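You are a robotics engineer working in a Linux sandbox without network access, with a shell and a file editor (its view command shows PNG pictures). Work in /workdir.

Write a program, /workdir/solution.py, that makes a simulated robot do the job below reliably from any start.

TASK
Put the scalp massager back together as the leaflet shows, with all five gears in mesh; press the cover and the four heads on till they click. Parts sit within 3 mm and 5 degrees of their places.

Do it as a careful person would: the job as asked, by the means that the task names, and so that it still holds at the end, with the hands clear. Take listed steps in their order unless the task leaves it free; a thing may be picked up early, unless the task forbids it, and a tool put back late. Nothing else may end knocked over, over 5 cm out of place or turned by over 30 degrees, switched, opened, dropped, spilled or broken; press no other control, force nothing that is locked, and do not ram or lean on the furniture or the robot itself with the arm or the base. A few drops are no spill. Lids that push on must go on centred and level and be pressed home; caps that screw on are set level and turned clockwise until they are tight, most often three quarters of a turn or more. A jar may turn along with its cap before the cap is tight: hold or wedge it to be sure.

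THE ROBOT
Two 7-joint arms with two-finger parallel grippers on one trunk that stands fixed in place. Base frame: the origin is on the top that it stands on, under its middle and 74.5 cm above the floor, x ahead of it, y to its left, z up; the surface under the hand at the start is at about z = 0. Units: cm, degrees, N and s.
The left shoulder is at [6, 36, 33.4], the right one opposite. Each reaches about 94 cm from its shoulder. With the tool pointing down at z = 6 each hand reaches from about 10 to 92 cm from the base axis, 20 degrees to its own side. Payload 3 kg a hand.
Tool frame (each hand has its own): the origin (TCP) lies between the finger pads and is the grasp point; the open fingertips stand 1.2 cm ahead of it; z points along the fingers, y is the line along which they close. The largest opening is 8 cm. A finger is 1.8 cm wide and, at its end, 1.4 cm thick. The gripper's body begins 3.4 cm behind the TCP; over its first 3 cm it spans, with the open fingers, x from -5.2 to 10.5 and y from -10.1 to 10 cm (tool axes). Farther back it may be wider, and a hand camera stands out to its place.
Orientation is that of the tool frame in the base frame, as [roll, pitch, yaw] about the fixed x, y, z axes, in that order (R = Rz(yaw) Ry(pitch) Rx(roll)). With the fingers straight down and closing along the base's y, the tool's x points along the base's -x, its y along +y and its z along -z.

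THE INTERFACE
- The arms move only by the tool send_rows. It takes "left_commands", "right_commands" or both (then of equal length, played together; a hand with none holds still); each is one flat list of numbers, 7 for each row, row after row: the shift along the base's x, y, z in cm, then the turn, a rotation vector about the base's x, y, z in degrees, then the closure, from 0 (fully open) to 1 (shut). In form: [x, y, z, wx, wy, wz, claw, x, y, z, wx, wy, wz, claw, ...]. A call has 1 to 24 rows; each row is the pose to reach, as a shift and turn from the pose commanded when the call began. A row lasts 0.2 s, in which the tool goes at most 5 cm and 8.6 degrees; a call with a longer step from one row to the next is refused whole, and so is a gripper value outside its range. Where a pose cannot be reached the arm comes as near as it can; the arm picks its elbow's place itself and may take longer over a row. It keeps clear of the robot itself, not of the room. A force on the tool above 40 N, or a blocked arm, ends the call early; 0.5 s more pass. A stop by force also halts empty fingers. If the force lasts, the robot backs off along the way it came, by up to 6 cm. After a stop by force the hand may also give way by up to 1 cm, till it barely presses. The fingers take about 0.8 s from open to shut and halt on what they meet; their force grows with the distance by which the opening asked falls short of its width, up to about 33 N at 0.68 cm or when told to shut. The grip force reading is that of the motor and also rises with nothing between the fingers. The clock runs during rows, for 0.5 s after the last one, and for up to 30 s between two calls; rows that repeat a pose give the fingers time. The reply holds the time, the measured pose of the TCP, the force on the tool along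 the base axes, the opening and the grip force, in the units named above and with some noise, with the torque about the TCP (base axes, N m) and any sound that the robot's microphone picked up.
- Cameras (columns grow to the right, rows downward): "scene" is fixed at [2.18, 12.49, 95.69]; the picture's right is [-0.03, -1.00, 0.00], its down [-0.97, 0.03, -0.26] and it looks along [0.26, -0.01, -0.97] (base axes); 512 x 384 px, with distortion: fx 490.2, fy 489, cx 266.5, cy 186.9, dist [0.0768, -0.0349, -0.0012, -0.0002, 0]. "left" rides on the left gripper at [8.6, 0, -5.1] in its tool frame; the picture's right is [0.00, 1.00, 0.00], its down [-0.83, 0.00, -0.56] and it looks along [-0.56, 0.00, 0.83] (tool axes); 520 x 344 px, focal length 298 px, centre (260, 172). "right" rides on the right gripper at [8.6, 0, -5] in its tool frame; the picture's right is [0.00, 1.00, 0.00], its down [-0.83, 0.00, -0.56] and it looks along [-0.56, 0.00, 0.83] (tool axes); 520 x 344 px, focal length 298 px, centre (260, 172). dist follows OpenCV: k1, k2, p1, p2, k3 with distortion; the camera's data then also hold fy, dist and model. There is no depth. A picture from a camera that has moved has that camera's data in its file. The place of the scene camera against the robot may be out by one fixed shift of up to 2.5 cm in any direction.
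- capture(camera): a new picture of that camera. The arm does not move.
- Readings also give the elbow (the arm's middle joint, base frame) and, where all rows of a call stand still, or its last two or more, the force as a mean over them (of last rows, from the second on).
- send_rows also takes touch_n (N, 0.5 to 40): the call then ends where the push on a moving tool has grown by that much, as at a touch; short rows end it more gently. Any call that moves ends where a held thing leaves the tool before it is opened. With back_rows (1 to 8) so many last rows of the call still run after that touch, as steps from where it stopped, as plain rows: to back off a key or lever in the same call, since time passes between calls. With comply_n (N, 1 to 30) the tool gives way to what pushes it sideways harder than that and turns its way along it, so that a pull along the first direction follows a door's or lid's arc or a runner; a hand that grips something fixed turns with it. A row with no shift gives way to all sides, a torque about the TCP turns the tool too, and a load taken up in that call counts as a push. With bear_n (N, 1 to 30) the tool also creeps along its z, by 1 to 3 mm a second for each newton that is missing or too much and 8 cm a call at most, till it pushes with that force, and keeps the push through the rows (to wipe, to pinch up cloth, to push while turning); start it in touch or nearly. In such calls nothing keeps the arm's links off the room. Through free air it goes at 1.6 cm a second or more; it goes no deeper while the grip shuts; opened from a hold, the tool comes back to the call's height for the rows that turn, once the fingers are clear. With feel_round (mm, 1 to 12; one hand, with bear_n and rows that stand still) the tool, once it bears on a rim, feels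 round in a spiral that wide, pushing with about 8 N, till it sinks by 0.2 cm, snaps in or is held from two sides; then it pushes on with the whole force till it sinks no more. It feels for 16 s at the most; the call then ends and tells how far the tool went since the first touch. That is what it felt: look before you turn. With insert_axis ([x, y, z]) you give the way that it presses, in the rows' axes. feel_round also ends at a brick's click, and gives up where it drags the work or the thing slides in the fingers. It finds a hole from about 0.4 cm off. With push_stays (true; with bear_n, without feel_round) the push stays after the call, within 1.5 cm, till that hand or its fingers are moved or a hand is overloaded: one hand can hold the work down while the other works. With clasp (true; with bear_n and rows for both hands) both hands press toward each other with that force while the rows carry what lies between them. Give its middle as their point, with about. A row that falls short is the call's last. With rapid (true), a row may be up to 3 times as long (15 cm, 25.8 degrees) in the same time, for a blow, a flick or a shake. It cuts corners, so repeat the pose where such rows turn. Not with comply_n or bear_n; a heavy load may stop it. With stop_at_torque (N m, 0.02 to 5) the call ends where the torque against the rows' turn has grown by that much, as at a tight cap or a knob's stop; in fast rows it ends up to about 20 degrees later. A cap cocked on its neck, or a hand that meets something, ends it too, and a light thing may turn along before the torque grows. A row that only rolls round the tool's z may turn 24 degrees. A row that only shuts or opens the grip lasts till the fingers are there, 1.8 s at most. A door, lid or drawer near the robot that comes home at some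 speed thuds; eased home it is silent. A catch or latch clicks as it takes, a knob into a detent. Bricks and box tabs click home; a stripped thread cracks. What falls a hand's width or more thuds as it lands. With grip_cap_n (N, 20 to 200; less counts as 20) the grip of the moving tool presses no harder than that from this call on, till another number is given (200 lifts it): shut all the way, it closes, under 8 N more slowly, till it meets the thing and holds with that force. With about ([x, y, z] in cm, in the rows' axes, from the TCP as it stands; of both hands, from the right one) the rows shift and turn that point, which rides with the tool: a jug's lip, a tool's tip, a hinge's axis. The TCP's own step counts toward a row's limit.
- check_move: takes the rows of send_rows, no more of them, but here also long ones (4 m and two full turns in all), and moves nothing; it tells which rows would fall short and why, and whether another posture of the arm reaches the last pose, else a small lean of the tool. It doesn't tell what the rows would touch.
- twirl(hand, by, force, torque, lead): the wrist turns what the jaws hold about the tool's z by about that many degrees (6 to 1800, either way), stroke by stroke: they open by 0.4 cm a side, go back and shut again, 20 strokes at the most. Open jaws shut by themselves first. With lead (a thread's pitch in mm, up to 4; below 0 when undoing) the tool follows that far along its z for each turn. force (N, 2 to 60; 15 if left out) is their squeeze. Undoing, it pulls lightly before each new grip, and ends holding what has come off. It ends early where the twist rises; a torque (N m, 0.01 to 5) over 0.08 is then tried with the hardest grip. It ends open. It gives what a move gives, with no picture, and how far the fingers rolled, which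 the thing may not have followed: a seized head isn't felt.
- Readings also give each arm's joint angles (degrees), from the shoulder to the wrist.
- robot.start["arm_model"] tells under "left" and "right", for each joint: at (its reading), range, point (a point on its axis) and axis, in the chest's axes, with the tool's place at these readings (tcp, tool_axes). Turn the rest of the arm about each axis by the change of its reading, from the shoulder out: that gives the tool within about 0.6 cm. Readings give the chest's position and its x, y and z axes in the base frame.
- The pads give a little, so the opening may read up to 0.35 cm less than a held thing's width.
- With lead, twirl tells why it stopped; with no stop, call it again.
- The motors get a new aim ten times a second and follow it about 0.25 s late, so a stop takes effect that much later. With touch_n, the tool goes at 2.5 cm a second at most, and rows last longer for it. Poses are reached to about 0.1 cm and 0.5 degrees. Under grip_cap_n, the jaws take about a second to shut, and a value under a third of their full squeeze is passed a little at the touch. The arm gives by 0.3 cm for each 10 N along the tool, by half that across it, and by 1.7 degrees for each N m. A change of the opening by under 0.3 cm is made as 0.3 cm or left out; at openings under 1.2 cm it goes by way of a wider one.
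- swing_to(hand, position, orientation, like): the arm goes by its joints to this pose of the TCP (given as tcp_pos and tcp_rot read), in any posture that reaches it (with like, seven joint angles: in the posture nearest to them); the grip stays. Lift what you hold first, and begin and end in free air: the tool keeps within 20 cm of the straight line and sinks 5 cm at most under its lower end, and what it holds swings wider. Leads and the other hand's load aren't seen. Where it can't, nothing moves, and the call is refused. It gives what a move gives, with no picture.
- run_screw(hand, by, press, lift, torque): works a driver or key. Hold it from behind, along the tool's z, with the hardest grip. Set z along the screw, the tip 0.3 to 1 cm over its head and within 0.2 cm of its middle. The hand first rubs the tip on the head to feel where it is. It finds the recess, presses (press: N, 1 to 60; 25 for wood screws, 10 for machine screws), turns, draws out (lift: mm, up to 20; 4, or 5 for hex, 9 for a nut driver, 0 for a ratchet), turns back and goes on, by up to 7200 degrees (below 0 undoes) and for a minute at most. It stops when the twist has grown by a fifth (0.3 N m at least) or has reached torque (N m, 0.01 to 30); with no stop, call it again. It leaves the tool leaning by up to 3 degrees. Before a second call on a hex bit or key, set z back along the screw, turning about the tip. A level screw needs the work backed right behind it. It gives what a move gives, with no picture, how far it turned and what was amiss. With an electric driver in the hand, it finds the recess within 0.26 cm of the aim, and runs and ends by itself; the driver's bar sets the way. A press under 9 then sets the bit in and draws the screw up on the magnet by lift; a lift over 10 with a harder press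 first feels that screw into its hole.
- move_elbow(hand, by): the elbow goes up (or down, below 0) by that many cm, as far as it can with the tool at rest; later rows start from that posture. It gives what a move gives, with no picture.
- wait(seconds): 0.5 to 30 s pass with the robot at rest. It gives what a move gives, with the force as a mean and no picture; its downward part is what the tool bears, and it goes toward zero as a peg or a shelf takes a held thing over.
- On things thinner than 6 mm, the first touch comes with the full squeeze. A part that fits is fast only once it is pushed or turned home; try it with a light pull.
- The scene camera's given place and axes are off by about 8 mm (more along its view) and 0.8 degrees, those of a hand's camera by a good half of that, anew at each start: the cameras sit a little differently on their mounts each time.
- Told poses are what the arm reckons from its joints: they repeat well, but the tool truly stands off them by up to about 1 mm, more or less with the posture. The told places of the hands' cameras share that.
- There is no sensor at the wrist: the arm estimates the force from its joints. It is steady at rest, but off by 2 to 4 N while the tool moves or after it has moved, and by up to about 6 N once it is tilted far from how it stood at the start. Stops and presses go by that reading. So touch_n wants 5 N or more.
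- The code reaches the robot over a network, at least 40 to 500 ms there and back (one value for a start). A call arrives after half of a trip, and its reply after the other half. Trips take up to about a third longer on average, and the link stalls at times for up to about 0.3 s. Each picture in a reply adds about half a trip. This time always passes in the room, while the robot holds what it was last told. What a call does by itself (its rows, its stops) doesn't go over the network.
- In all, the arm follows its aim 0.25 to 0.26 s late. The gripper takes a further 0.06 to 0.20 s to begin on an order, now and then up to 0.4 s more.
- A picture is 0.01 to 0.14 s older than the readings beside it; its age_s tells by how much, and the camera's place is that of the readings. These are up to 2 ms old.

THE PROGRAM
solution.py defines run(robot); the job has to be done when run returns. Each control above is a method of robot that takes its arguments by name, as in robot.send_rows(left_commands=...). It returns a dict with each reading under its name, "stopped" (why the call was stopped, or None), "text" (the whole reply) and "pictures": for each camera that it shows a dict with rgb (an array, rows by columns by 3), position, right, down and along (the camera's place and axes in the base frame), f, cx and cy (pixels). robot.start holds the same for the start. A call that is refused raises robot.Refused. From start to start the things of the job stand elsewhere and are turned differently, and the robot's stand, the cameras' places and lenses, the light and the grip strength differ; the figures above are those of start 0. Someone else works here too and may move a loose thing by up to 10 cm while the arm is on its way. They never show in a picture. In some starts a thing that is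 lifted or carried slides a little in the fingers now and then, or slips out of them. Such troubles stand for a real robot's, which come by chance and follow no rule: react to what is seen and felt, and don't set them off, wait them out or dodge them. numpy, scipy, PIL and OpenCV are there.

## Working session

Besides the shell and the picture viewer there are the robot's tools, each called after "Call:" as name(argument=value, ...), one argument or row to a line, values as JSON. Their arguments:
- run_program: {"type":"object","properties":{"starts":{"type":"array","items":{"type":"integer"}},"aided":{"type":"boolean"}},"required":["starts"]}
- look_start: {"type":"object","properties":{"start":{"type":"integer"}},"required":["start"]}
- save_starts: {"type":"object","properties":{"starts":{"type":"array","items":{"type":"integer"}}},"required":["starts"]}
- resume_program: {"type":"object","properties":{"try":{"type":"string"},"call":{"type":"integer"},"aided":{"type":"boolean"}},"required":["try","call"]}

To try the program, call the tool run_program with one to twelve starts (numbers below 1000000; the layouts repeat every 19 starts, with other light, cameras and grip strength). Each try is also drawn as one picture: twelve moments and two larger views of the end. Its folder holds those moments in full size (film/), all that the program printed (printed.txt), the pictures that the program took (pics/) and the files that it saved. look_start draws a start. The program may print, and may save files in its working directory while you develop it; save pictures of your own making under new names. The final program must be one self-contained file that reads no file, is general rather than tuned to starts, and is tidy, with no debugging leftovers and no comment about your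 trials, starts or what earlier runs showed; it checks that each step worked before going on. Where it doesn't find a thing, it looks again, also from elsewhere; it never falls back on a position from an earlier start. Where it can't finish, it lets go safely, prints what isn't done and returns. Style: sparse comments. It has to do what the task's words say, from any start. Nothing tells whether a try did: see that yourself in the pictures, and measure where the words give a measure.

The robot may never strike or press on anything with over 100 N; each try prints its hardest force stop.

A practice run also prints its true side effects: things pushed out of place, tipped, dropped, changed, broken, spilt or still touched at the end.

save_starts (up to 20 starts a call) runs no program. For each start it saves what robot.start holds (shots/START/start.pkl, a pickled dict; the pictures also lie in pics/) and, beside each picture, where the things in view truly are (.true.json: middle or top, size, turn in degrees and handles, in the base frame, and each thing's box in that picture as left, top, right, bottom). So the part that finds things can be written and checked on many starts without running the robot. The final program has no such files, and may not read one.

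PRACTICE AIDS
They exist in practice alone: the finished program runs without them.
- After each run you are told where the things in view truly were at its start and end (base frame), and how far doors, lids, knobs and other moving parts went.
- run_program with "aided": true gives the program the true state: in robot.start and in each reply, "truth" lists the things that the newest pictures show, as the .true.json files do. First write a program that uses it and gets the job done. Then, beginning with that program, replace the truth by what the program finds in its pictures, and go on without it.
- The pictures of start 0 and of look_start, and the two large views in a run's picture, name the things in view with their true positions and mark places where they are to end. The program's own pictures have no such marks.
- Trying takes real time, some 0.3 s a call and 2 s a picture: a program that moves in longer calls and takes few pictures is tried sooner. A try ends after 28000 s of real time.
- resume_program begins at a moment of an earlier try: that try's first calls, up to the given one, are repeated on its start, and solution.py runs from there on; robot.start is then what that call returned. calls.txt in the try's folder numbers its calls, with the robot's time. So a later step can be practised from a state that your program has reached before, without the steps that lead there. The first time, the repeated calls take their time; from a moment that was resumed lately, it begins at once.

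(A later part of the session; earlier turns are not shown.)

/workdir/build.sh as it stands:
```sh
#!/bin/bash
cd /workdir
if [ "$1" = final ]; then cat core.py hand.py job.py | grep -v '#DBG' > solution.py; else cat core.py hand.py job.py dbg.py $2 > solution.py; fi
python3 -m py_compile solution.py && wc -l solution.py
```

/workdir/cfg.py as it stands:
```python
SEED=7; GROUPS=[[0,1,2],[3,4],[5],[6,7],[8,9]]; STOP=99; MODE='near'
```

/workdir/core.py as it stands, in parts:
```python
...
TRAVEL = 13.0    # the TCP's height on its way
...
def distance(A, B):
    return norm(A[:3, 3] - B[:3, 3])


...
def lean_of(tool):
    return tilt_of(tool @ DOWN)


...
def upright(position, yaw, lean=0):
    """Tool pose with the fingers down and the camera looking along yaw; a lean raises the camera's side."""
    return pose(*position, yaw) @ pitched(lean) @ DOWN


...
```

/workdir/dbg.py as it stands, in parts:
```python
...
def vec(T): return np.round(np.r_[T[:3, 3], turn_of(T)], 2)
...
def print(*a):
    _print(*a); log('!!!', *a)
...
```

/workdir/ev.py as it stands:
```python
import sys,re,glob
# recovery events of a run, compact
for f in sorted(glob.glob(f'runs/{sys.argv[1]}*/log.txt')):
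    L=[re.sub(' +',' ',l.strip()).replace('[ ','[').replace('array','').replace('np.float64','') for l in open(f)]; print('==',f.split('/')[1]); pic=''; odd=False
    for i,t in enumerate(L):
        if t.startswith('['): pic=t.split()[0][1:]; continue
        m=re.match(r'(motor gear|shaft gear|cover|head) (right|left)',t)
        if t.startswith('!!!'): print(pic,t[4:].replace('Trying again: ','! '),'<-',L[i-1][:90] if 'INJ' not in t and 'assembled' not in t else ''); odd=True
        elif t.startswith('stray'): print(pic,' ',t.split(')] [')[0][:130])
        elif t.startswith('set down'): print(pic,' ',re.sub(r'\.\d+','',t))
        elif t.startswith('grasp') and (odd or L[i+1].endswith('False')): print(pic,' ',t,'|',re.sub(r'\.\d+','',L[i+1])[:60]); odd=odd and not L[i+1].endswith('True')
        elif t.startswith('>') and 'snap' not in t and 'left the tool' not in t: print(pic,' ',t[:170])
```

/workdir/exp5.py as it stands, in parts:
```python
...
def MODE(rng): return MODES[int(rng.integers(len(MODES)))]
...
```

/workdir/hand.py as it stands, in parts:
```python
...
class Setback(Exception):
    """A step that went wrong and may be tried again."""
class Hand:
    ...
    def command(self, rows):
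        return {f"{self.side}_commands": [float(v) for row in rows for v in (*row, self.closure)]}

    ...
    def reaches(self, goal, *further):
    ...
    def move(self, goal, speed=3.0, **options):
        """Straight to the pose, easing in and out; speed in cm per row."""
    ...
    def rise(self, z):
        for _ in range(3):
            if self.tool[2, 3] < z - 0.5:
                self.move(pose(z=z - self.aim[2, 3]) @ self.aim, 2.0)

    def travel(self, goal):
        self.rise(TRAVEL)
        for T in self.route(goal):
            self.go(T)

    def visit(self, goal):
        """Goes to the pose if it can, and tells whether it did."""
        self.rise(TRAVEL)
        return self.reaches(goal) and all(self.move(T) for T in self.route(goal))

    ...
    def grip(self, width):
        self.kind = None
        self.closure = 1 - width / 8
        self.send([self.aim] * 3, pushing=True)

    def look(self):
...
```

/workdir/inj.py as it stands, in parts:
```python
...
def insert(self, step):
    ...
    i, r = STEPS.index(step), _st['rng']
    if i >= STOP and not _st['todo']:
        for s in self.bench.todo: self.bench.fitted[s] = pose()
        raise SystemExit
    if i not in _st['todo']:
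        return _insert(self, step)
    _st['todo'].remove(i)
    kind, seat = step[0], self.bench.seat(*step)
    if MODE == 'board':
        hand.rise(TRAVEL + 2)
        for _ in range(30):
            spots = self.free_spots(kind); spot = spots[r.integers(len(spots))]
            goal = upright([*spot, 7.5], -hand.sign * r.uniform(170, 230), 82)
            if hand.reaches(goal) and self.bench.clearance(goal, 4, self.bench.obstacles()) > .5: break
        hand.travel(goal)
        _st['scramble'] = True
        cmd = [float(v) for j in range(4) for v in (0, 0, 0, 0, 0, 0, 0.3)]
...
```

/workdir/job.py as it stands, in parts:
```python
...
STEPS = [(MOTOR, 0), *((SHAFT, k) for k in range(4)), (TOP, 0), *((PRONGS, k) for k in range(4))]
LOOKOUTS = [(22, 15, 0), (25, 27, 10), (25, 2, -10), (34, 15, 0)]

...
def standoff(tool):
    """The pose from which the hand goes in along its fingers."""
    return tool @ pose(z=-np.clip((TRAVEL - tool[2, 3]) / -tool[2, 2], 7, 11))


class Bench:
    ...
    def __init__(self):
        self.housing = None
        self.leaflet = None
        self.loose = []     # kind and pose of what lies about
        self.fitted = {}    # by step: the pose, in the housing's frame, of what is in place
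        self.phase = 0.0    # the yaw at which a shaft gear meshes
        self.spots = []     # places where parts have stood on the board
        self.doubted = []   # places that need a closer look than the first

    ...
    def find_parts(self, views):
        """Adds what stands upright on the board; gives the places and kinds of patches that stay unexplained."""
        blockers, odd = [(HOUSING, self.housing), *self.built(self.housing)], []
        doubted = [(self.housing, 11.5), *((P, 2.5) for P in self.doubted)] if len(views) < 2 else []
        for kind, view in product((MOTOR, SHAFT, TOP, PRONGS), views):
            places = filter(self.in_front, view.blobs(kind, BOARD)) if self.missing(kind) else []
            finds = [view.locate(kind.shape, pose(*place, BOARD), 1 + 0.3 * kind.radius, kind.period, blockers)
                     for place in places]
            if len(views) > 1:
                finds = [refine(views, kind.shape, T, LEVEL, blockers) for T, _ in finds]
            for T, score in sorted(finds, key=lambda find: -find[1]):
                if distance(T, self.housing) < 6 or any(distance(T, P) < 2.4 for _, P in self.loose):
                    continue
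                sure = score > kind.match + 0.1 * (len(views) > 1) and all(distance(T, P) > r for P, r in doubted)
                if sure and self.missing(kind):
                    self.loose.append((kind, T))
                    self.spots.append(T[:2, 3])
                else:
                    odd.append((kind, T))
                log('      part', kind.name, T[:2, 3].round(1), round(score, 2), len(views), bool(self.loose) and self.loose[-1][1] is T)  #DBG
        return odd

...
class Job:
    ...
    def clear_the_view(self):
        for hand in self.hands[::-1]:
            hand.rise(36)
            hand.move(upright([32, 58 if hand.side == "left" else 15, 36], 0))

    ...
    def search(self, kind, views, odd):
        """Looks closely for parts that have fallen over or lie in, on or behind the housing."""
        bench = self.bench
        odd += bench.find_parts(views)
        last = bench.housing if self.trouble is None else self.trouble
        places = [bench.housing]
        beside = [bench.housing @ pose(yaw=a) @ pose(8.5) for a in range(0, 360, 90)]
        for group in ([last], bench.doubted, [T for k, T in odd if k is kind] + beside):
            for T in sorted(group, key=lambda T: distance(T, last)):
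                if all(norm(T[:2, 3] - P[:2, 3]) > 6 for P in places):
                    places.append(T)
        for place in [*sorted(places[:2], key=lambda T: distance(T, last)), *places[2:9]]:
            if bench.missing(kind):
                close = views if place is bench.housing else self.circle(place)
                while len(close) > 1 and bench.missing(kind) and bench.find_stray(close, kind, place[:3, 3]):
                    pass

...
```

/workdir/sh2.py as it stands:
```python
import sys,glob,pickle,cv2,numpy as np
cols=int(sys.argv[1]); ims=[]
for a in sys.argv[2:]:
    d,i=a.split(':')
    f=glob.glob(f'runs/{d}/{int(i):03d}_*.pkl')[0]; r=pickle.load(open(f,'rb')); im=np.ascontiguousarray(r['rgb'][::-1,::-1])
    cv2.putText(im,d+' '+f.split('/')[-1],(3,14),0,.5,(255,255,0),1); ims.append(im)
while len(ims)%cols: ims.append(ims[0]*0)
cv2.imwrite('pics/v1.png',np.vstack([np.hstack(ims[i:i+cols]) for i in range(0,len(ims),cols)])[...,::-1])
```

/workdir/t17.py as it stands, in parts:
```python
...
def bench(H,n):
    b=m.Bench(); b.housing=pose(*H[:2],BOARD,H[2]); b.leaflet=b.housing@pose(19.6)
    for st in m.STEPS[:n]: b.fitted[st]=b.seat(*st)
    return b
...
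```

Call:
run_program(
  starts=[114,117,118,119,120,121],
)

```text
start 114: the program ran to its end; ended at 1111 s after 567 calls; force stops 0; side effects: none; picture: runs/039_start114/film.png
truly, at the start (base frame, cm): scalp massager middle [28.7, 15.2, 3.6], turned -86.0 degrees; motor gear middle [22.0, 26.3, 1.7], turned -79.0 degrees; shaft gear middle [29.9, 27.8, 2.7], turned -86.0 degrees; shaft gear middle [29.4, 35.3, 2.7], turned -75.0 degrees; shaft gear middle [37.4, 28.3, 2.7], turned -64.0 degrees; shaft gear middle [36.8, 35.8, 2.7], turned -53.0 degrees; gear cover middle [40.3, 0.0, 1.8], turned -82.0 degrees; massage head middle [22.6, 2.3, 2.3], turned -86.0 degrees; massage head middle [23.1, -4.7, 2.3], turned -66.0 degrees; massage head middle [29.6, 2.8, 2.3], turned -46.0 degrees; massage head middle [30.0, -4.2, 2.3], turned -26.0 degrees; leaflet middle [57.5, 17.2, 14.2], turned -86.0 degrees; work board middle [41.2, 16.1, 0.5], turned -86.0 degrees
truly, at the end (base frame, cm): scalp massager middle [28.7, 15.6, 3.6], turned -86.0 degrees; shaft gear middle [26.2, 17.6, 6.3], turned -26.0 degrees; shaft gear middle [31.1, 13.4, 6.3], turned -58.0 degrees; gear cover middle [28.7, 15.6, 7.2], turned 4.0 degrees; massage head middle [30.8, 18.0, 8.4], turned -88.0 degrees; massage head middle [31.1, 13.4, 8.4], turned -86.0 degrees; massage head middle [26.2, 17.6, 8.4], turned -86.0 degrees; massage head middle [26.6, 13.1, 8.4], turned 5.0 degrees; work board middle [41.2, 16.1, 0.5], turned -86.0 degrees; leaflet middle [57.5, 17.2, 14.2], turned -86.0 degrees
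Trying again: INJECTED shaft gear 1 at 0.0.
Trying again: INJECTED shaft gear 3 at 2.7.
Trying again: INJECTED cover 5 at 7.8.
Trying again: INJECTED head 6 at 0.0.
Trying again: INJECTED head 9 at 3.9.
The massager is assembled.

start 117: the program ran to its end; ended at 1217 s after 687 calls; force stops 0; side effects: none; picture: runs/039_start117/film.png
truly, at the start (base frame, cm): scalp massager middle [34.6, 14.4, 3.6], turned -92.0 degrees; motor gear middle [29.0, 26.1, 1.7], turned -85.0 degrees; shaft gear middle [37.0, 26.9, 2.7], turned -92.0 degrees; shaft gear middle [37.3, 34.4, 2.7], turned -81.0 degrees; shaft gear middle [44.5, 26.6, 2.7], turned -70.0 degrees; shaft gear middle [44.8, 34.1, 2.7], turned -59.0 degrees; gear cover middle [44.6, -1.9, 1.8], turned -88.0 degrees; massage head middle [27.2, 2.2, 2.3], turned -92.0 degrees; massage head middle [27.0, -4.8, 2.3], turned -72.0 degrees; massage head middle [34.2, 1.9, 2.3], turned -52.0 degrees; massage head middle [34.0, -5.0, 2.3], turned -32.0 degrees; leaflet middle [63.5, 13.5, 14.2], turned -92.0 degrees; work board middle [47.1, 14.0, 0.5], turned -92.0 degrees
truly, at the end (base frame, cm): scalp massager middle [34.8, 14.5, 3.6], turned -94.0 degrees; shaft gear middle [36.9, 12.1, 6.3], turned -117.0 degrees; gear cover middle [34.8, 14.5, 7.2], turned -95.0 degrees; massage head middle [32.7, 17.0, 8.4], turned -94.0 degrees; massage head middle [36.9, 12.1, 8.4], turned -95.0 degrees; massage head middle [37.3, 16.7, 8.4], turned -93.0 degrees; massage head middle [32.3, 12.4, 8.4], turned 86.0 degrees; work board middle [47.1, 14.1, 0.5], turned -92.0 degrees
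Trying again: INJECTED shaft gear 1 at 0.0.
Trying again: INJECTED shaft gear 4 at 3.4.
Trying again: INJECTED cover 5 at 6.5.
Trying again: INJECTED head 7 at 4.2.
Trying again: the head is not where it was.
Trying again: INJECTED head 8 at 4.6.
The massager is assembled.

start 118: the program ran to its end; ended at 3930 s after 1404 calls; force stops 0; side effects: none; picture: runs/039_start118/film.png
truly, at the start (base frame, cm): scalp massager middle [30.6, 15.0, 3.6], turned -83.0 degrees; motor gear middle [23.2, 25.6, 1.7], turned -76.0 degrees; shaft gear middle [31.0, 27.6, 2.7], turned -83.0 degrees; shaft gear middle [30.1, 35.1, 2.7], turned -72.0 degrees; shaft gear middle [38.5, 28.6, 2.7], turned -61.0 degrees; shaft gear middle [37.5, 36.0, 2.7], turned -50.0 degrees; gear cover middle [43.1, 0.5, 1.8], turned -79.0 degrees; massage head middle [25.3, 1.7, 2.3], turned -83.0 degrees; massage head middle [26.2, -5.2, 2.3], turned -63.0 degrees; massage head middle [32.2, 2.6, 2.3], turned -43.0 degrees; massage head middle [33.1, -4.4, 2.3], turned -23.0 degrees; leaflet middle [59.3, 18.7, 14.2], turned -83.0 degrees; work board middle [43.0, 16.6, 0.5], turned -83.0 degrees
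truly, at the end (base frame, cm): scalp massager middle [30.6, 15.3, 3.6], turned -82.0 degrees; shaft gear middle [33.2, 13.4, 6.3], turned -108.0 degrees; gear cover middle [30.6, 15.3, 7.2], turned 8.0 degrees; massage head middle [5.6, 7.8, 1.3], turned 20.0 degrees; massage head middle [28.7, 12.7, 8.4], turned -82.0 degrees; massage head middle [32.6, 17.9, 8.4], turned -82.0 degrees; massage head middle [28.0, 17.3, 8.4], turned 7.0 degrees; work board middle [43.0, 16.6, 0.5], turned -83.0 degrees; leaflet middle [59.3, 18.7, 14.2], turned -83.0 degrees
Trying again: INJECTED shaft gear 2 at 8.2.
Trying again: INJECTED shaft gear 4 at 4.3.
Trying again: INJECTED cover 5 at 1.1.
Trying again: INJECTED head 7 at 0.5.
Trying again: INJECTED head 8 at 1.4.
Trying again: no head is to be seen.
Trying again: no head is to be seen.
Trying again: no head is to be seen.
Trying again: no head is to be seen.
Trying again: no head is to be seen.
Trying again: no head is to be seen.
Trying again: no head is to be seen.
Trying again: no head is to be seen.
Trying again: no head is to be seen.
Trying again: no head is to be seen.
Not in place: head

start 119: the program ran to its end; ended at 1393 s after 708 calls; force stops 0; side effects: none; picture: runs/039_start119/film.png
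truly, at the start (base frame, cm): scalp massager middle [34.7, 14.4, 3.6], turned -91.0 degrees; motor gear middle [28.8, 26.0, 1.7], turned -84.0 degrees; shaft gear middle [36.8, 26.9, 2.7], turned -91.0 degrees; shaft gear middle [36.9, 34.4, 2.7], turned -80.0 degrees; shaft gear middle [44.3, 26.8, 2.7], turned -69.0 degrees; shaft gear middle [44.4, 34.3, 2.7], turned -58.0 degrees; gear cover middle [44.9, -1.7, 1.8], turned -87.0 degrees; massage head middle [27.5, 2.0, 2.3], turned -91.0 degrees; massage head middle [27.4, -5.0, 2.3], turned -71.0 degrees; massage head middle [34.5, 1.9, 2.3], turned -51.0 degrees; massage head middle [34.4, -5.1, 2.3], turned -31.0 degrees; leaflet middle [63.5, 14.0, 14.2], turned -91.0 degrees; work board middle [47.2, 14.2, 0.5], turned -91.0 degrees
truly, at the end (base frame, cm): scalp massager middle [34.8, 14.7, 3.6], turned -91.0 degrees; shaft gear middle [37.1, 12.4, 6.3], turned -4.0 degrees; gear cover middle [34.8, 14.7, 7.2], turned -91.0 degrees; massage head middle [32.6, 17.1, 8.4], turned -2.0 degrees; massage head middle [37.1, 12.4, 8.4], turned -1.0 degrees; massage head middle [37.2, 17.0, 8.4], turned -2.0 degrees; massage head middle [32.5, 12.4, 8.4], turned 0.0 degrees; work board middle [47.2, 14.3, 0.5], turned -91.0 degrees
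Trying again: INJECTED motor gear 0 at 7.0.
Trying again: INJECTED shaft gear 4 at 1.9.
Trying again: INJECTED cover 5 at 4.6.
Trying again: INJECTED head 6 at 1.0.
Trying again: INJECTED head 9 at 1.9.
The massager is assembled.

start 120: the program ran to its end; ended at 1501 s after 788 calls; force stops 0; side effects: none; picture: runs/039_start120/film.png
truly, at the start (base frame, cm): scalp massager middle [32.1, 15.2, 3.6], turned -84.0 degrees; motor gear middle [25.0, 26.0, 1.7], turned -77.0 degrees; shaft gear middle [32.9, 27.8, 2.7], turned -84.0 degrees; shaft gear middle [32.1, 35.3, 2.7], turned -73.0 degrees; shaft gear middle [40.3, 28.6, 2.7], turned -62.0 degrees; shaft gear middle [39.6, 36.0, 2.7], turned -51.0 degrees; gear cover middle [44.2, 0.3, 1.8], turned -80.0 degrees; massage head middle [26.5, 2.0, 2.3], turned -84.0 degrees; massage head middle [27.2, -4.9, 2.3], turned -64.0 degrees; massage head middle [33.4, 2.7, 2.3], turned -44.0 degrees; massage head middle [34.1, -4.2, 2.3], turned -24.0 degrees; leaflet middle [60.9, 18.1, 14.2], turned -84.0 degrees; work board middle [44.6, 16.4, 0.5], turned -84.0 degrees
truly, at the end (base frame, cm): scalp massager middle [32.1, 15.1, 3.6], turned -82.0 degrees; gear cover middle [32.1, 15.1, 7.2], turned 8.0 degrees; massage head middle [34.0, 17.8, 8.4], turned -81.0 degrees; massage head middle [34.6, 13.2, 8.4], turned -83.0 degrees; massage head middle [29.5, 17.1, 8.4], turned 98.0 degrees; massage head middle [30.1, 12.5, 8.4], turned -82.0 degrees; work board middle [44.6, 16.5, 0.5], turned -84.0 degrees; leaflet middle [60.9, 18.1, 14.2], turned -84.0 degrees
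Trying again: INJECTED motor gear 0 at 3.6.
Trying again: INJECTED shaft gear 4 at 0.7.
Trying again: the fingers did not close on the shaft gear.
Trying again: the fingers did not close on the shaft gear.
Trying again: the fingers did not close on the shaft gear.
Trying again: the fingers did not close on the shaft gear.
Trying again: INJECTED cover 5 at 4.6.
Trying again: INJECTED head 6 at 8.7.
Trying again: INJECTED head 8 at 5.2.
The massager is assembled.

start 121: the program ran to its end; ended at 893 s after 507 calls; force stops 0; side effects: none; picture: runs/039_start121/film.png
truly, at the start (base frame, cm): scalp massager middle [32.6, 15.0, 3.6], turned -88.0 degrees; motor gear middle [26.1, 26.3, 1.7], turned -81.0 degrees; shaft gear middle [34.1, 27.6, 2.7], turned -88.0 degrees; shaft gear middle [33.8, 35.1, 2.7], turned -77.0 degrees; shaft gear middle [41.6, 27.9, 2.7], turned -66.0 degrees; shaft gear middle [41.3, 35.4, 2.7], turned -55.0 degrees; gear cover middle [43.8, -0.5, 1.8], turned -84.0 degrees; massage head middle [26.1, 2.2, 2.3], turned -88.0 degrees; massage head middle [26.4, -4.7, 2.3], turned -68.0 degrees; massage head middle [33.1, 2.5, 2.3], turned -48.0 degrees; massage head middle [33.4, -4.5, 2.3], turned -28.0 degrees; leaflet middle [61.4, 16.2, 14.2], turned -88.0 degrees; work board middle [45.1, 15.6, 0.5], turned -88.0 degrees
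truly, at the end (base frame, cm): scalp massager middle [32.7, 15.4, 3.6], turned -88.0 degrees; gear cover middle [32.7, 15.4, 7.2], turned -88.0 degrees; massage head middle [34.9, 17.8, 8.4], turned -87.0 degrees; massage head middle [35.1, 13.2, 8.4], turned -88.0 degrees; massage head middle [30.3, 17.6, 8.4], turned -88.0 degrees; massage head middle [30.5, 13.0, 8.4], turned 2.0 degrees; work board middle [45.1, 15.6, 0.5], turned -88.0 degrees; leaflet middle [61.4, 16.2, 14.2], turned -88.0 degrees
Trying again: INJECTED motor gear 0 at 2.8.
Trying again: INJECTED shaft gear 3 at 0.0.
Trying again: INJECTED cover 5 at 0.0.
Trying again: INJECTED head 6 at 6.8.
Trying again: INJECTED head 8 at 1.0.
The massager is assembled.
```

```bash
cd /workdir; python3 ev.py 039_start118 | cut -c1-120 | sed -n '/head 8/,$p' | head -n 16; grep "part head\|^survey" runs/039_start118/log.txt | tail -n 14 | cut -c1-150; python3 ev.py 039_start120 | cut -c1-170 | sed -n '/gear 4/,/cover 5/p'; grep "grip" runs/039_start120/log.txt | tr -d '\n'; python3 ev.py 039_start117 | cut -c1-170 | sed -n '/head 7/,/head 8/p'
```

```text
126 ! INJECTED head 8 at 1.4. <- 
132   stray head [(([28.48, 10.29, 6.61, 0.64, 0.44, 8.39]), 1, (0.63)
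132   stray head [(([28.15, 12.67, 7.14, -6.19, 13.44, 14.41]), 15, (0.11)
135   stray head [(([32.71, 12.81, 10.07, -27.81, 168.45, 13.2 ]), 168, (0.15)
138   stray head [(([29.23, 12.55, 6.85, -0.22, 6.7 , -17.11]), 7, (0.07)
140   stray head [(([29.53, 14.72, 12.72, -13.91, 178.3 , -14.49]), 171, (0.11)
143   stray head [(([29.31, 13.49, 8.5 , 11.69, -5.99, -32.27]), 13, (0.04)
146   stray head [(([32.75, 13.08, 6.96, -2.71, 7.56, -5.77]), 8, (0.07)
146   grasp right 884 1 cost -1.2 w 2.62 yaw 88 lean 1 tier 0.25 | head right [28 10 6 0 0 8] False
148   set down [28 -1. 1. -0. -0. 9] tilt 0 lean 0 yaw 90 w 2
157   stray head [(([28.75, 11.36, 7.73, -1.1 , -2.01, -1.44]), 2, (0.07)
157   stray head [(([28.2 , 12.72, 7.21, -4.38, 12.29, 16.55]), 13, (0.11)
160   stray head [(([29.1 , 12.09, 7.07, -7.83, -0.67, -5.86]), 8, (0.1)
163   stray head [(([29.01, 12.25, 6.54, -6.18, 0.4 , 15.58]), 6, (0.08)
166   stray head [(([32.99, 13.84, 10.01, -14.88, -0.02, -22.09]), 15, (0.08)
169   stray head [(([29.19, 12.49, 6.95, -8.51, -8.5 , -6.64]), 12, (0.05)
      part head [36.3 21.6] 0.0 1 False
survey [30.7  15.37  0.95 -0.   -0.    8.39] leaflet [50.26 17.61  0.95  0.    0.    7.49] []
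survey [30.7  15.37  0.95 -0.   -0.    8.39] leaflet [50.26 17.61  0.95  0.    0.    7.49] []
      part head [27.  20.2] 0.03 3 False
      part head [33.2 21.2] -0.05 3 False
      part head [26.  10.8] 0.01 3 False
      part head [37.  18.8] 0.0 1 False
survey [30.7  15.39  0.95 -0.   -0.    8.54] leaflet [50.26 17.61  0.95  0.    0.    7.49] []
      part head [36.2 21.6] 0.0 1 False
survey [30.7  15.39  0.95 -0.   -0.    8.54] leaflet [50.26 17.61  0.95  0.    0.    7.49] []
survey [30.7  15.39  0.95 -0.   -0.    8.54] leaflet [50.26 17.61  0.95  0.    0.    7.49] []
      part head [27.  20.3] 0.0 3 False
      part head [33.1 21.4] -0.04 3 False
      part head [26.  10.8] 0.0 3 False
44 ! INJECTED shaft gear 4 at 0.7. <- 
50   stray shaft gear [(([34.22, 14.02, 6.41, 117.92, 37.33, -47.93]), 117, (0.48)
50   grasp right 11 1 cost 1.22 w 1.3 yaw 69 lean 34 tier -0.3 | shaft gear right [34 14 6 117 37 -47] False
52   > right 357.4 at [33.38 11.09 7.99] for [33.53 12.38 5.92] w 2.02 []
52 ! the fingers did not close on the shaft gear. <- grip 0.0 for 1.3
61   stray shaft gear [(([34.2 , 13.94, 6.45, 117.66, 38.85, -46.43]), 118, (0.51)
61   grasp right 12 1 cost 2.06 w 1.3 yaw 78 lean 15 tier -0.3 | shaft gear right [34 13 6 117 38 -46] False
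63   > right 453.1 at [34.17 11.91 8.09] for [33.6 11.82 6.23] w 1.94 []
63 ! the fingers did not close on the shaft gear. <- grip 0.0 for 1.3
69   stray shaft gear [(([34.34, 14.15, 6.4 , 114.54, 66.76, -67.45]), 118, (0.5)
69   grasp right 18 1 cost 3.05 w 1.3 yaw 63 lean 41 tier -0.3 | shaft gear right [34 14 6 114 66 -67] False
71   > right 526.0 at [33.17 10.88 8.06] for [33.44 12.49 6.11] w 1.98 []
71 ! the fingers did not close on the shaft gear. <- grip 0.0 for 1.3
80   stray shaft gear [(([34.32, 14.06, 6.41, 116.55, 63.73, -70.5 ]), 117, (0.5)
80   grasp right 13 1 cost 4.02 w 1.3 yaw 67 lean 17 tier -0.3 | shaft gear right [34 14 6 116 63 -70 ] False
82   > right 622.0 at [33.99 12. 8.16] for [33.37 12.18 6.15] w 2.02 []
82 ! the fingers did not close on the shaft gear. <- grip 0.0 for 1.3
88   stray shaft gear [(([34.57, 14.47, 6.33, 127.53, 32.83, -70.64]), 116, (0.5)
88   grasp right 5 1 cost 0.01 w 0.65 yaw 138 lean 30 tier 0.25 | shaft gear right [34 14 6 127 32 -70] False
90   set down [36 31 2 -50 50 135] tilt 54 lean 36 yaw 30 w 0
96   grasp right 35 1 cost -1.95 w 1.3 yaw 119 lean 0 tier 0.08 | shaft gear right [36 31 0 -0. -0. -2 ] True
108 ! INJECTED cover 5 at 4.6. <- 
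   grip 1.3 for 1.4   grip 1.3 for 1.4   grip 1.3 for 1.4   grip 1.15 for 1.3   grip 1.15 for 1.3   grip 1.15 for 1.3   grip 1.15 for 1.3   grip 0.0 for 1.3   grip 0.0 for 1.3   grip 0.0 for 1.3   grip 0.0 for 1.3   grip 0.68 for 0.65   grip 1.19 for 1.3   grip 1.76 for 1.88   grip 1.73 for 1.88   grip 1.76 for 1.88   grip 2.52 for 2.62   grip 2.48 for 2.62   grip 2.52 for 2.62   grip 2.48 for 2.62   grip 2.52 for 2.62   grip 2.48 for 2.62   grip 2.52 for 2.62   grip 2.52 for 2.6293 ! INJECTED head 7 at 4.2. <- 
100   stray head [(([32.9 , 12.31, 6.64, -4.51, -13.41, 7.92]), 14, (0.13)
103   stray head [(([36.78, 11.28, 6.81, 4.89, -0.4 , -31.97]), 5, (0.04)
106   stray head [(([20.37, 14.37, 2.23, 134.26, -61.21, -65.7 ]), 129, (0.62)
106   grasp right 178 1 cost -1.06 w 2.62 yaw -1 lean 27 tier 0.08 | head right [20 14 2 134 -61 -65 ] False
108   > right 786.7 at [15.47 13.97 10.01] for [14.47 13.93 11.78] w 1.87 ["right hand out of reach, approached as far as the arm can: row 10 (row 10: the arm would meet 
108   grasp right 32 1 cost -1.61 w 2.62 yaw 210 lean 30 tier 0.6 | set down [46 27 2 99 -16 -76] tilt 91 lean 12 yaw 30 w 1
108   set down [46 27 2 99 -16 -76] tilt 91 lean 12 yaw 30 w 1
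111   grasp right 3 1 cost -0.45 w 2.62 yaw 87 lean 0 tier 0.08 | head right [43 26 0 -0. -0. 27] True
112 ! the head is not where it was. <- found [44.72 27.24 0.95 -0. -0. 6.77] 0.16 moved [1. -0.06 -0. -0. -0. -20.25]
121   stray head [(([45.87, 28.19, 2.09, 85.64, -37.98, -53.62]), 89, (0.54)
121   grasp right 27 1 cost -1.5 w 2.62 yaw 212 lean 23 tier 0.25 | head right [45 28 2 85 -37 -53] False
123   set down [39 29 2 16 -44 -154] tilt 34 lean 32 yaw 120 w 1
129   grasp right 3 1 cost -1.05 w 2.62 yaw 229 lean 0 tier 0.08 | head right [39 29 0 0. -0. 18] True
143 ! INJECTED head 8 at 4.6. <- 
```

View /workdir/runs/039_start118/film.png

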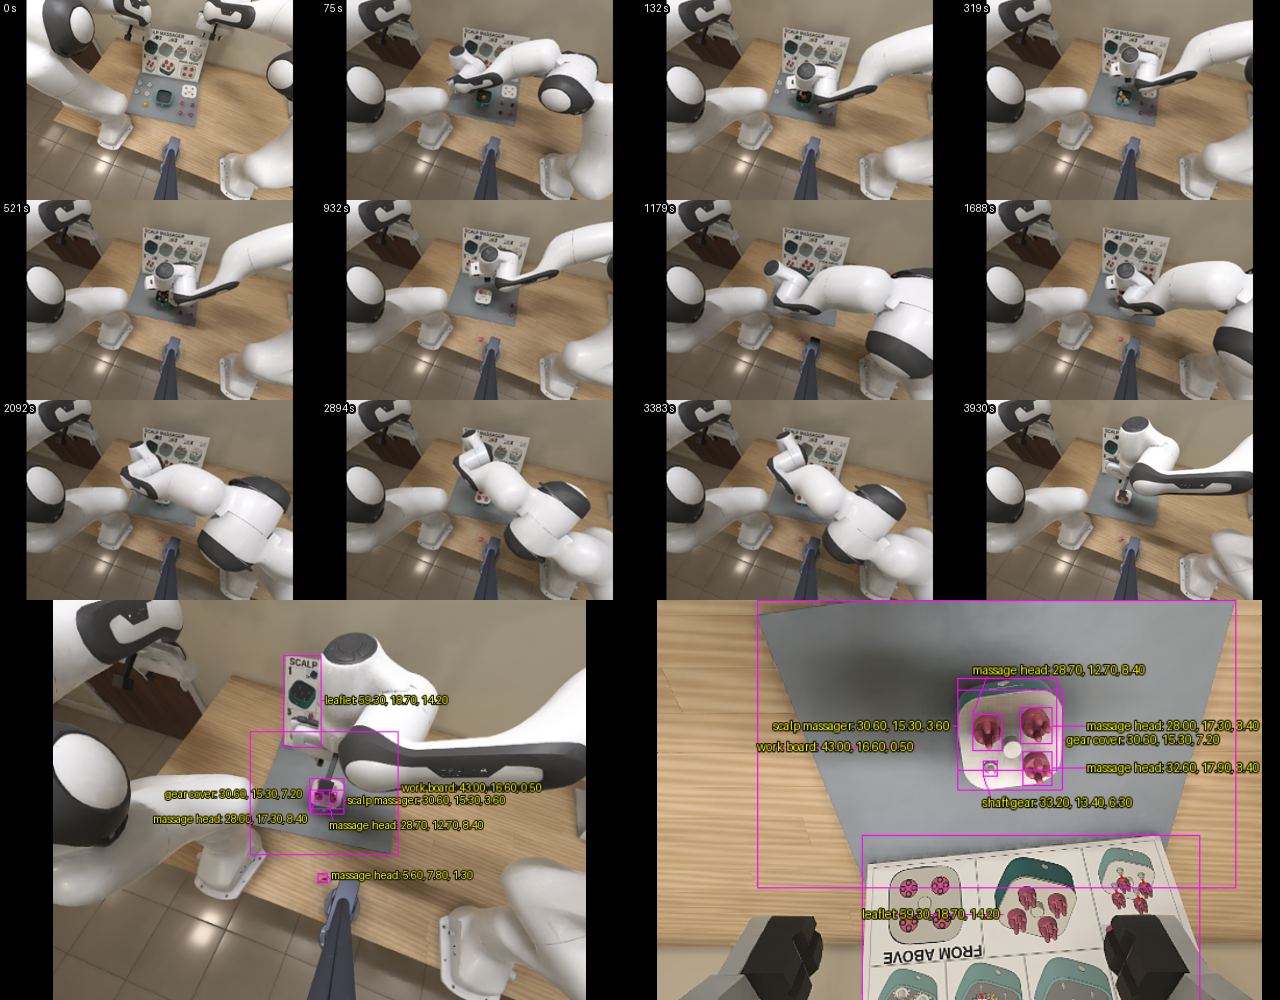

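```bash
cd /workdir && grep "would meet" runs/039_start117/log.txt | head -2 | cut -c1-260; sed -n '/def survey/,/def check_gears/p' job.py | tail -n 14; cat > x.py <<'E'
def run(robot):
    job = Job(robot); job.clear_the_view(); h = job.hand
    print(h.visit(upright([24, 12, 28], 180))); h.look()
    h.visit(upright([22, 12, 16], 90))
    for x in (4, 6, 8, 10, 13):
        print(x, [''.join('#' if h.reaches(standoff(T), T) else '.' for T in (upright([x, y, 2], a) for a in (0, 45, 90, 135, 180))) for y in (-8, 0, 8, 15, 22)])
    print(robot.check_move(**h.command([(-16, -4, -14, 0, 0, 90)]))['text'])
E
./build.sh dev x.py
```

```text
   > right 786.7 at [15.47 13.97 10.01] for [14.47 13.93 11.78] w 1.87 ["right hand out of reach, approached as far as the arm can: row 10 (row 10: the arm would meet the robot's body; short by 0.6 cm an"]
                bench.leaflet = view.white_wall(bench.housing, [(HOUSING, bench.housing)])
            odd += bench.find_parts([view])
            log('survey', vec(bench.housing), 'leaflet', vec(bench.leaflet), [(k.name[0], *T[:2, 3].round(1).tolist()) for k, T in bench.loose])  #DBG
            if not any(bench.missing(kind) for kind, _ in STEPS):
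                break
        if not found:
            raise Setback("no housing is to be seen")
        in_doubt = bench.missing(bench.wanted) or (bench.fitted and not bench.wanted.catch)
        views = self.circle(bench.housing) if in_doubt else []
        if views and not bench.wanted.catch:
            self.check_gears(views)
        self.search(bench.wanted, views, odd)

    def check_gears(self, views):
1486 solution.py
```

Call:
run_program(
  starts=[118],
)

```text
start 118: the program ran to its end; ended at 36 s after 136 calls; force stops 0; side effects: none; picture: runs/040_start118/film.png
truly, at the start (base frame, cm): scalp massager middle [30.6, 15.0, 3.6], turned -83.0 degrees; motor gear middle [23.2, 25.6, 1.7], turned -76.0 degrees; shaft gear middle [31.0, 27.6, 2.7], turned -83.0 degrees; shaft gear middle [30.1, 35.1, 2.7], turned -72.0 degrees; shaft gear middle [38.5, 28.6, 2.7], turned -61.0 degrees; shaft gear middle [37.5, 36.0, 2.7], turned -50.0 degrees; gear cover middle [43.1, 0.5, 1.8], turned -79.0 degrees; massage head middle [25.3, 1.7, 2.3], turned -83.0 degrees; massage head middle [26.2, -5.2, 2.3], turned -63.0 degrees; massage head middle [32.2, 2.6, 2.3], turned -43.0 degrees; massage head middle [33.1, -4.4, 2.3], turned -23.0 degrees; leaflet middle [59.3, 18.7, 14.2], turned -83.0 degrees; work board middle [43.0, 16.6, 0.5], turned -83.0 degrees
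truly, at the end (base frame, cm): scalp massager middle [30.6, 15.0, 3.6], turned -83.0 degrees; motor gear middle [23.2, 25.6, 1.7], turned -76.0 degrees; shaft gear middle [31.0, 27.6, 2.7], turned -83.0 degrees; shaft gear middle [30.1, 35.1, 2.7], turned -72.0 degrees; shaft gear middle [38.5, 28.6, 2.7], turned -61.0 degrees; shaft gear middle [37.5, 36.0, 2.7], turned -50.0 degrees; work board middle [43.0, 16.6, 0.5], turned -83.0 degrees; leaflet middle [59.3, 18.7, 14.2], turned -83.0 degrees
True
4 ['.....', '.....', '.....', '.####', '.....']
6 ['.....', '.....', '..#..', '.####', '.....']
8 ['.....', '.....', '#.#.#', '#####', '.....']
10 ['.....', '.#.##', '#.#.#', '#####', '.....']
13 ['.....', '.#.##', '#####', '#####', '.....']
right hand would fall short: row 1 (row 1: the arm would meet the robot's body; short by 1.0 cm and 4.0 degrees; no clear posture reaches the last pose from here; it does with the tool turned by [-15.0, 0.0, 0.0] degrees about the base axes)
```

```bash
cd /workdir && python3 sh2.py 1 040_start118:1
```

```text
(no output)
```

View /workdir/pics/v1.png

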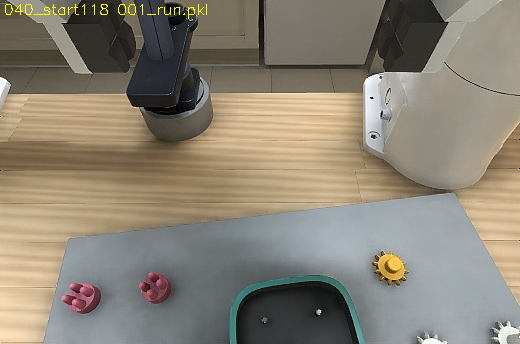

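```bash
cd /workdir && python3 - <<'E'
s=open('job.py').read()
def rep(a,b):
    global s
    assert s.count(a)==1,a
    s=s.replace(a,b)
rep('(25, 2, -10), (34, 15, 0)]','(25, 2, -10), (34, 15, 0), (24, 12, 180)]')
rep('''        for group in ([last], bench.doubted, [T for k, T in odd if k is kind] + beside):''',
'''        patches = [T for k, T in odd if k is kind and distance(T, bench.housing) < 35]
        for group in ([last], bench.doubted, patches + beside):''')
open('job.py','w').write(s)
s=open('inj.py').read()
rep('''    if MODE == 'board':''','''    if MODE == 'table':
        hand.rise(TRAVEL + 2)
        for _ in range(60):
            goal = upright([r.uniform(6, 12), r.uniform(7, 17), 3.5], r.uniform(0, 200), r.uniform(0, 55))
            if hand.reaches(standoff(goal), goal): break
        hand.travel(standoff(goal)); hand.move(goal)
        hand.grip(hand.width + 2); hand.move(standoff(goal))
        raise Setback(f'INJECTED {kind.name} {i} on table {vec(goal)[:3]} {lean_of(goal):.0f}')
    if MODE == 'board':''')
open('inj.py','w').write(s)
E
echo "SEED=8; GROUPS=[[1,2,0],[6,7]]; STOP=99; MODE='table'" > cfg.py; cat cfg.py inj.py > x.py; ./build.sh dev x.py
```

```text
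1549 solution.py
```

Call:
run_program(
  starts=[122,123],
)

```text
start 122: the program ran to its end; ended at 559 s after 291 calls; force stops 0; side effects: none; picture: runs/041_start122/film.png
truly, at the start (base frame, cm): scalp massager middle [34.3, 14.3, 3.6], turned -91.0 degrees; motor gear middle [28.4, 25.9, 1.7], turned -84.0 degrees; shaft gear middle [36.4, 26.8, 2.7], turned -91.0 degrees; shaft gear middle [36.5, 34.3, 2.7], turned -80.0 degrees; shaft gear middle [43.9, 26.7, 2.7], turned -69.0 degrees; shaft gear middle [44.0, 34.2, 2.7], turned -58.0 degrees; gear cover middle [44.5, -1.8, 1.8], turned -87.0 degrees; massage head middle [27.1, 1.9, 2.3], turned -91.0 degrees; massage head middle [27.0, -5.1, 2.3], turned -71.0 degrees; massage head middle [34.1, 1.8, 2.3], turned -51.0 degrees; massage head middle [34.0, -5.2, 2.3], turned -31.0 degrees; leaflet middle [63.1, 13.9, 14.2], turned -91.0 degrees; work board middle [46.8, 14.2, 0.5], turned -91.0 degrees
truly, at the end (base frame, cm): scalp massager middle [34.3, 14.3, 3.6], turned -91.0 degrees; shaft gear middle [36.4, 26.8, 2.7], turned -91.0 degrees; shaft gear middle [36.5, 34.3, 2.7], turned -80.0 degrees; shaft gear middle [43.9, 26.7, 2.7], turned -69.0 degrees; shaft gear middle [44.0, 34.2, 2.7], turned -58.0 degrees; gear cover middle [44.5, -1.8, 1.8], turned -87.0 degrees; massage head middle [27.1, 1.9, 2.3], turned -91.0 degrees; massage head middle [27.0, -5.1, 2.3], turned -71.0 degrees; massage head middle [34.1, 1.8, 2.3], turned -51.0 degrees; massage head middle [34.0, -5.2, 2.3], turned -31.0 degrees; work board middle [46.8, 14.2, 0.5], turned -91.0 degrees
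Trying again: INJECTED motor gear 0 on table [11.44  7.95  3.5 ] 8.
Trying again: the motor gear is not where it was.
Trying again: the motor gear is not where it was.
Trying again: the motor gear is not where it was.
Trying again: the motor gear is not where it was.
Trying again: the motor gear is not where it was.
Trying again: the motor gear is not where it was.
Not in place: motor gear, shaft gear, shaft gear, shaft gear, shaft gear, cover, head, head, head, head

start 123: the program ran to its end; ended at 1865 s after 1773 calls; force stops 0; side effects: none; picture: runs/041_start123/film.png
truly, at the start (base frame, cm): scalp massager middle [31.4, 15.2, 3.6], turned -84.0 degrees; motor gear middle [24.3, 26.0, 1.7], turned -77.0 degrees; shaft gear middle [32.2, 27.8, 2.7], turned -84.0 degrees; shaft gear middle [31.4, 35.3, 2.7], turned -73.0 degrees; shaft gear middle [39.6, 28.6, 2.7], turned -62.0 degrees; shaft gear middle [38.9, 36.0, 2.7], turned -51.0 degrees; gear cover middle [43.4, 0.3, 1.8], turned -80.0 degrees; massage head middle [25.7, 2.1, 2.3], turned -84.0 degrees; massage head middle [26.4, -4.9, 2.3], turned -64.0 degrees; massage head middle [32.6, 2.7, 2.3], turned -44.0 degrees; massage head middle [33.3, -4.2, 2.3], turned -24.0 degrees; leaflet middle [60.1, 18.0, 14.2], turned -84.0 degrees; work board middle [43.8, 16.4, 0.5], turned -84.0 degrees
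truly, at the end (base frame, cm): scalp massager middle [31.4, 15.6, 3.6], turned -86.0 degrees; shaft gear middle [33.9, 13.5, 6.3], turned -143.0 degrees; gear cover middle [31.4, 15.6, 7.2], turned -86.0 degrees; massage head middle [33.6, 18.1, 8.4], turned -86.0 degrees; massage head middle [29.4, 13.1, 8.4], turned -85.0 degrees; massage head middle [5.5, 5.8, 1.4], turned -67.0 degrees; massage head middle [29.0, 17.7, 8.4], turned 4.0 degrees; work board middle [43.9, 16.4, 0.5], turned -84.0 degrees; leaflet middle [60.1, 18.0, 14.2], turned -84.0 degrees
Trying again: INJECTED shaft gear 2 on table [8.52 8.96 3.5 ] 51.
Trying again: the shaft gear is not where it was.
Trying again: INJECTED head 6 on table [7.25 7.69 3.5 ] 36.
Trying again: the fingers did not close on the head.
Trying again: neither hand can get at a head.
Trying again: neither hand can get at a head.
Trying again: neither hand can get at a head.
Trying again: neither hand can get at a head.
Trying again: neither hand can get at a head.
Trying again: neither hand can get at a head.
Trying again: neither hand can get at a head.
Trying again: neither hand can get at a head.
Trying again: neither hand can get at a head.
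Not in place: head
```

```bash
cd /workdir; sed -n '/INJECTED/,$p' runs/041_start122/log.txt | grep -v "part \(shaft\|cover\|head\)\|housing" | cut -c1-130 | head -n 50;  python3 ev.py 041_start123 | cut -c1-170 | head -n 22
```

```text
!!! Trying again: INJECTED motor gear 0 on table [11.44  7.95  3.5 ] 8.
  [9 lookouts t=59.7]
survey [34.33 14.28  0.95  0.    0.   -0.68] leaflet [54.03 14.03  0.95  0.    0.   -0.73] [('s', 44.0, 26.7), ('s', 36.6, 34.3), 
  [10 lookouts t=63.6]
survey [34.33 14.28  0.95  0.    0.   -0.68] leaflet [54.03 14.03  0.95  0.    0.   -0.73] [('s', 44.0, 26.7), ('s', 36.6, 34.3), 
  [11 lookouts t=66.5]
survey [34.33 14.28  0.95  0.    0.   -0.68] leaflet [54.03 14.03  0.95  0.    0.   -0.73] [('s', 44.0, 26.7), ('s', 36.6, 34.3), 
  [12 lookouts t=73.6]
      part motor gear [12.2  7.9] 0.33 1 True
survey [34.33 14.28  0.95  0.    0.   -0.68] leaflet [54.03 14.03  0.95  0.    0.   -0.73] [('s', 44.0, 26.7), ('s', 36.6, 34.3), 
   grasp right 35 1 cost -1.99 w 1.4 yaw 141 lean 0 tier 0.08
motor gear right [12.15  7.89  0.95  0.   -0.   -8.99] True
  [13 fetch t=76.8]
   found [11.83  7.41  0.95 -0.   -0.   -8.4 ] 0.2 moved [-0.24 -0.53 -0.   -0.   -0.    0.59]
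!!! Trying again: the motor gear is not where it was.
  [14 lookouts t=82.6]
survey [34.28 14.27  0.95 -0.    0.   -0.65] leaflet [54.03 14.03  0.95  0.    0.   -0.73] [('s', 36.5, 26.8), ('s', 36.5, 34.3), 
  [15 lookouts t=86.3]
survey [34.28 14.27  0.95 -0.    0.   -0.65] leaflet [54.03 14.03  0.95  0.    0.   -0.73] [('s', 36.5, 26.8), ('s', 36.5, 34.3), 
  [16 lookouts t=89.4]
survey [34.28 14.27  0.95 -0.    0.   -0.65] leaflet [54.03 14.03  0.95  0.    0.   -0.73] [('s', 36.5, 26.8), ('s', 36.5, 34.3), 
  [17 lookouts t=96.6]
      part motor gear [12.2  7.9] 0.31 1 False
survey [34.28 14.27  0.95 -0.    0.   -0.65] leaflet [54.03 14.03  0.95  0.    0.   -0.73] [('s', 36.5, 26.8), ('s', 36.5, 34.3), 
  [18 circle t=104.7]
  [19 circle t=109.6]
  [20 circle t=114.5]
   inspect [-0.04  0.44 -0.02 -1.35  0.15  7.52] 0.03 motor gear 0
      part motor gear [35.3 -9. ] 0.08 3 False
  [21 circle t=123.4]
  [22 circle t=128.2]
  [23 circle t=133.9]
   stray motor gear [(array([11.53,  7.75, -0.13, -0.01, -0.23, -8.75]), 0, np.float64(0.37))] [(np.float64(0.37), 8), (np.float64
   grasp right 130 1 cost -1.84 w 1.4 yaw -9 lean 0 tier 0.25
motor gear right [11.53  7.75 -0.13 -0.01 -0.23 -8.75] False
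  [24 fetch t=167.4]
   found [11.61  7.7  -0.16 -0.17  0.78 -8.94] 0.39 moved [ 0.08 -0.04 -0.03 -0.23  0.99 -0.19]
  [25 fetch t=172.5]
   found [11.62  7.71 -0.05 -0.24  0.27 -8.97] 0.38 moved [ 0.01  0.01  0.1  -0.04 -0.51 -0.03]
   grip 1.28 for 1.4
   set down [20.01  4.98  1.    0.   -0.   -0.37] tilt 0 lean 0 yaw 0 w 1.28
  [26 lookouts t=199.3]
      part motor gear [19.5  5. ] 0.22 1 True
survey [34.3  14.28  0.95 -0.    0.   -0.79] leaflet [54.03 14.03  0.95  0.    0.   -0.73] [('m', 19.5, 5.0), ('s', 36.5, 26.8), (
   grasp right 36 1 cost -1.92 w 1.4 yaw 176 lean 0 tier 0.08
motor gear right [19.55  4.96  0.95  0.   -0.   -3.7 ] True
  [27 fetch t=207.5]
   found [19.39  4.93  0.95  0.   -0.    0.87] 0.2 moved [-0.16 -0.04 -0.    0.   -0.    4.57]
!!! Trying again: the motor gear is not where it was.
  [28 lookouts t=215.0]
== 041_start123
20 ! INJECTED shaft gear 2 on table [8.52 8.96 3.5 ] 51. <- 
27   grasp right 35 1 cost -1.98 w 1.3 yaw 151 lean 0 tier 0.08 | shaft gear right [31 35 0 0. -0. -12] True
40 ! the shaft gear is not where it was. <- found [6.84 5.85 0.95 0. -0. -10.99] 0.11 moved [0.6 -0.99 -0. 0. -0. -4.65]
50   stray shaft gear [(([5.7 , 6.77, -0.01, 0.21, 0.65, -67.76]), 1, (0.34)
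50   grasp right 2022 3 cost -1.92 w 1.3 yaw 12 lean 1 tier 0.25 | shaft gear right [5 6 -0 0 0 -67] False
52   set down [31 31 1. -0. 0. -80] tilt 0 lean 0 yaw 0 w 1
56   grasp right 35 1 cost -1.65 w 1.3 yaw 144 lean 0 tier 0.08 | shaft gear right [32 31 0 0. -0. -18 ] True
74 ! INJECTED head 6 on table [7.25 7.69 3.5 ] 36. <- 
78   grasp right 5 1 cost -1.99 w 2.62 yaw 53 lean 0 tier 0.08 | head right [25 2 0 -0. -0. 7] True
102 ! the fingers did not close on the head. <- grip 0.0 for 2.62
112   stray head [(([5.58, 5.77, -0.05, 1.17, 0. , -156.74]), 1, (0.5)
112 ! neither hand can get at a head. <- stray head [(([5.58, 5.77, -0.05, 1.17, 0. , -156.74]), 1, (0.5))] [((0.5), 9), ((0.49), 9
122   stray head [(([33.61, 11.25, 8.47, 0. , -0. , -10.93]), 0, 0.0
122   stray head [(([33.52, 13.62, 7.12, -0.72, 3.05, 9.43]), 3, (0.13)
125   stray head [(([5.55, 5.76, -0.06, 0.28, -0.23, -66.44]), 0, (0.44)
125 ! neither hand can get at a head. <- stray head [(([5.55, 5.76, -0.06, 0.28, -0.23, -66.44]), 0, (0.44))] [((0.44), 8), ((0.44)
135   stray head [(([33.64, 11.26, 8.47, 0. , -0. , -10.72]), 0, 0.0
135   stray head [(([33.42, 13.83, 6.31, -3.07, 11.91, -3.75]), 12, (0.1)
138   stray head [(([5.58, 5.78, -0.13, 0.1 , -0.88, 23.29]), 1, (0.44)
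138 ! neither hand can get at a head. <- stray head [(([5.58, 5.78, -0.13, 0.1 , -0.88, 23.29]), 1, (0.44))] [((0.44), 8), ((0.44),
148   stray head [(([33.62, 11.26, 8.46, 0. , -0. , -10.78]), 0, 0.0
```

```bash
cd /workdir && python3 - <<'E'
s=open('job.py').read()
def rep(a,b):
    global s
    assert s.count(a)==1,a
    s=s.replace(a,b)
rep('''                    self.spots.append(T[:2, 3])
''','')
rep('''# places where parts have stood on the board''','''# where the parts first stood: the board lies between these places''')
rep('''        self.search(bench.wanted, views, odd)
''','''        self.search(bench.wanted, views, odd)
        bench.spots = bench.spots or [T[:2, 3] for _, T in bench.loose]
''')
open('job.py','w').write(s)
E
./build.sh dev x.py
```

```text
1549 solution.py
```

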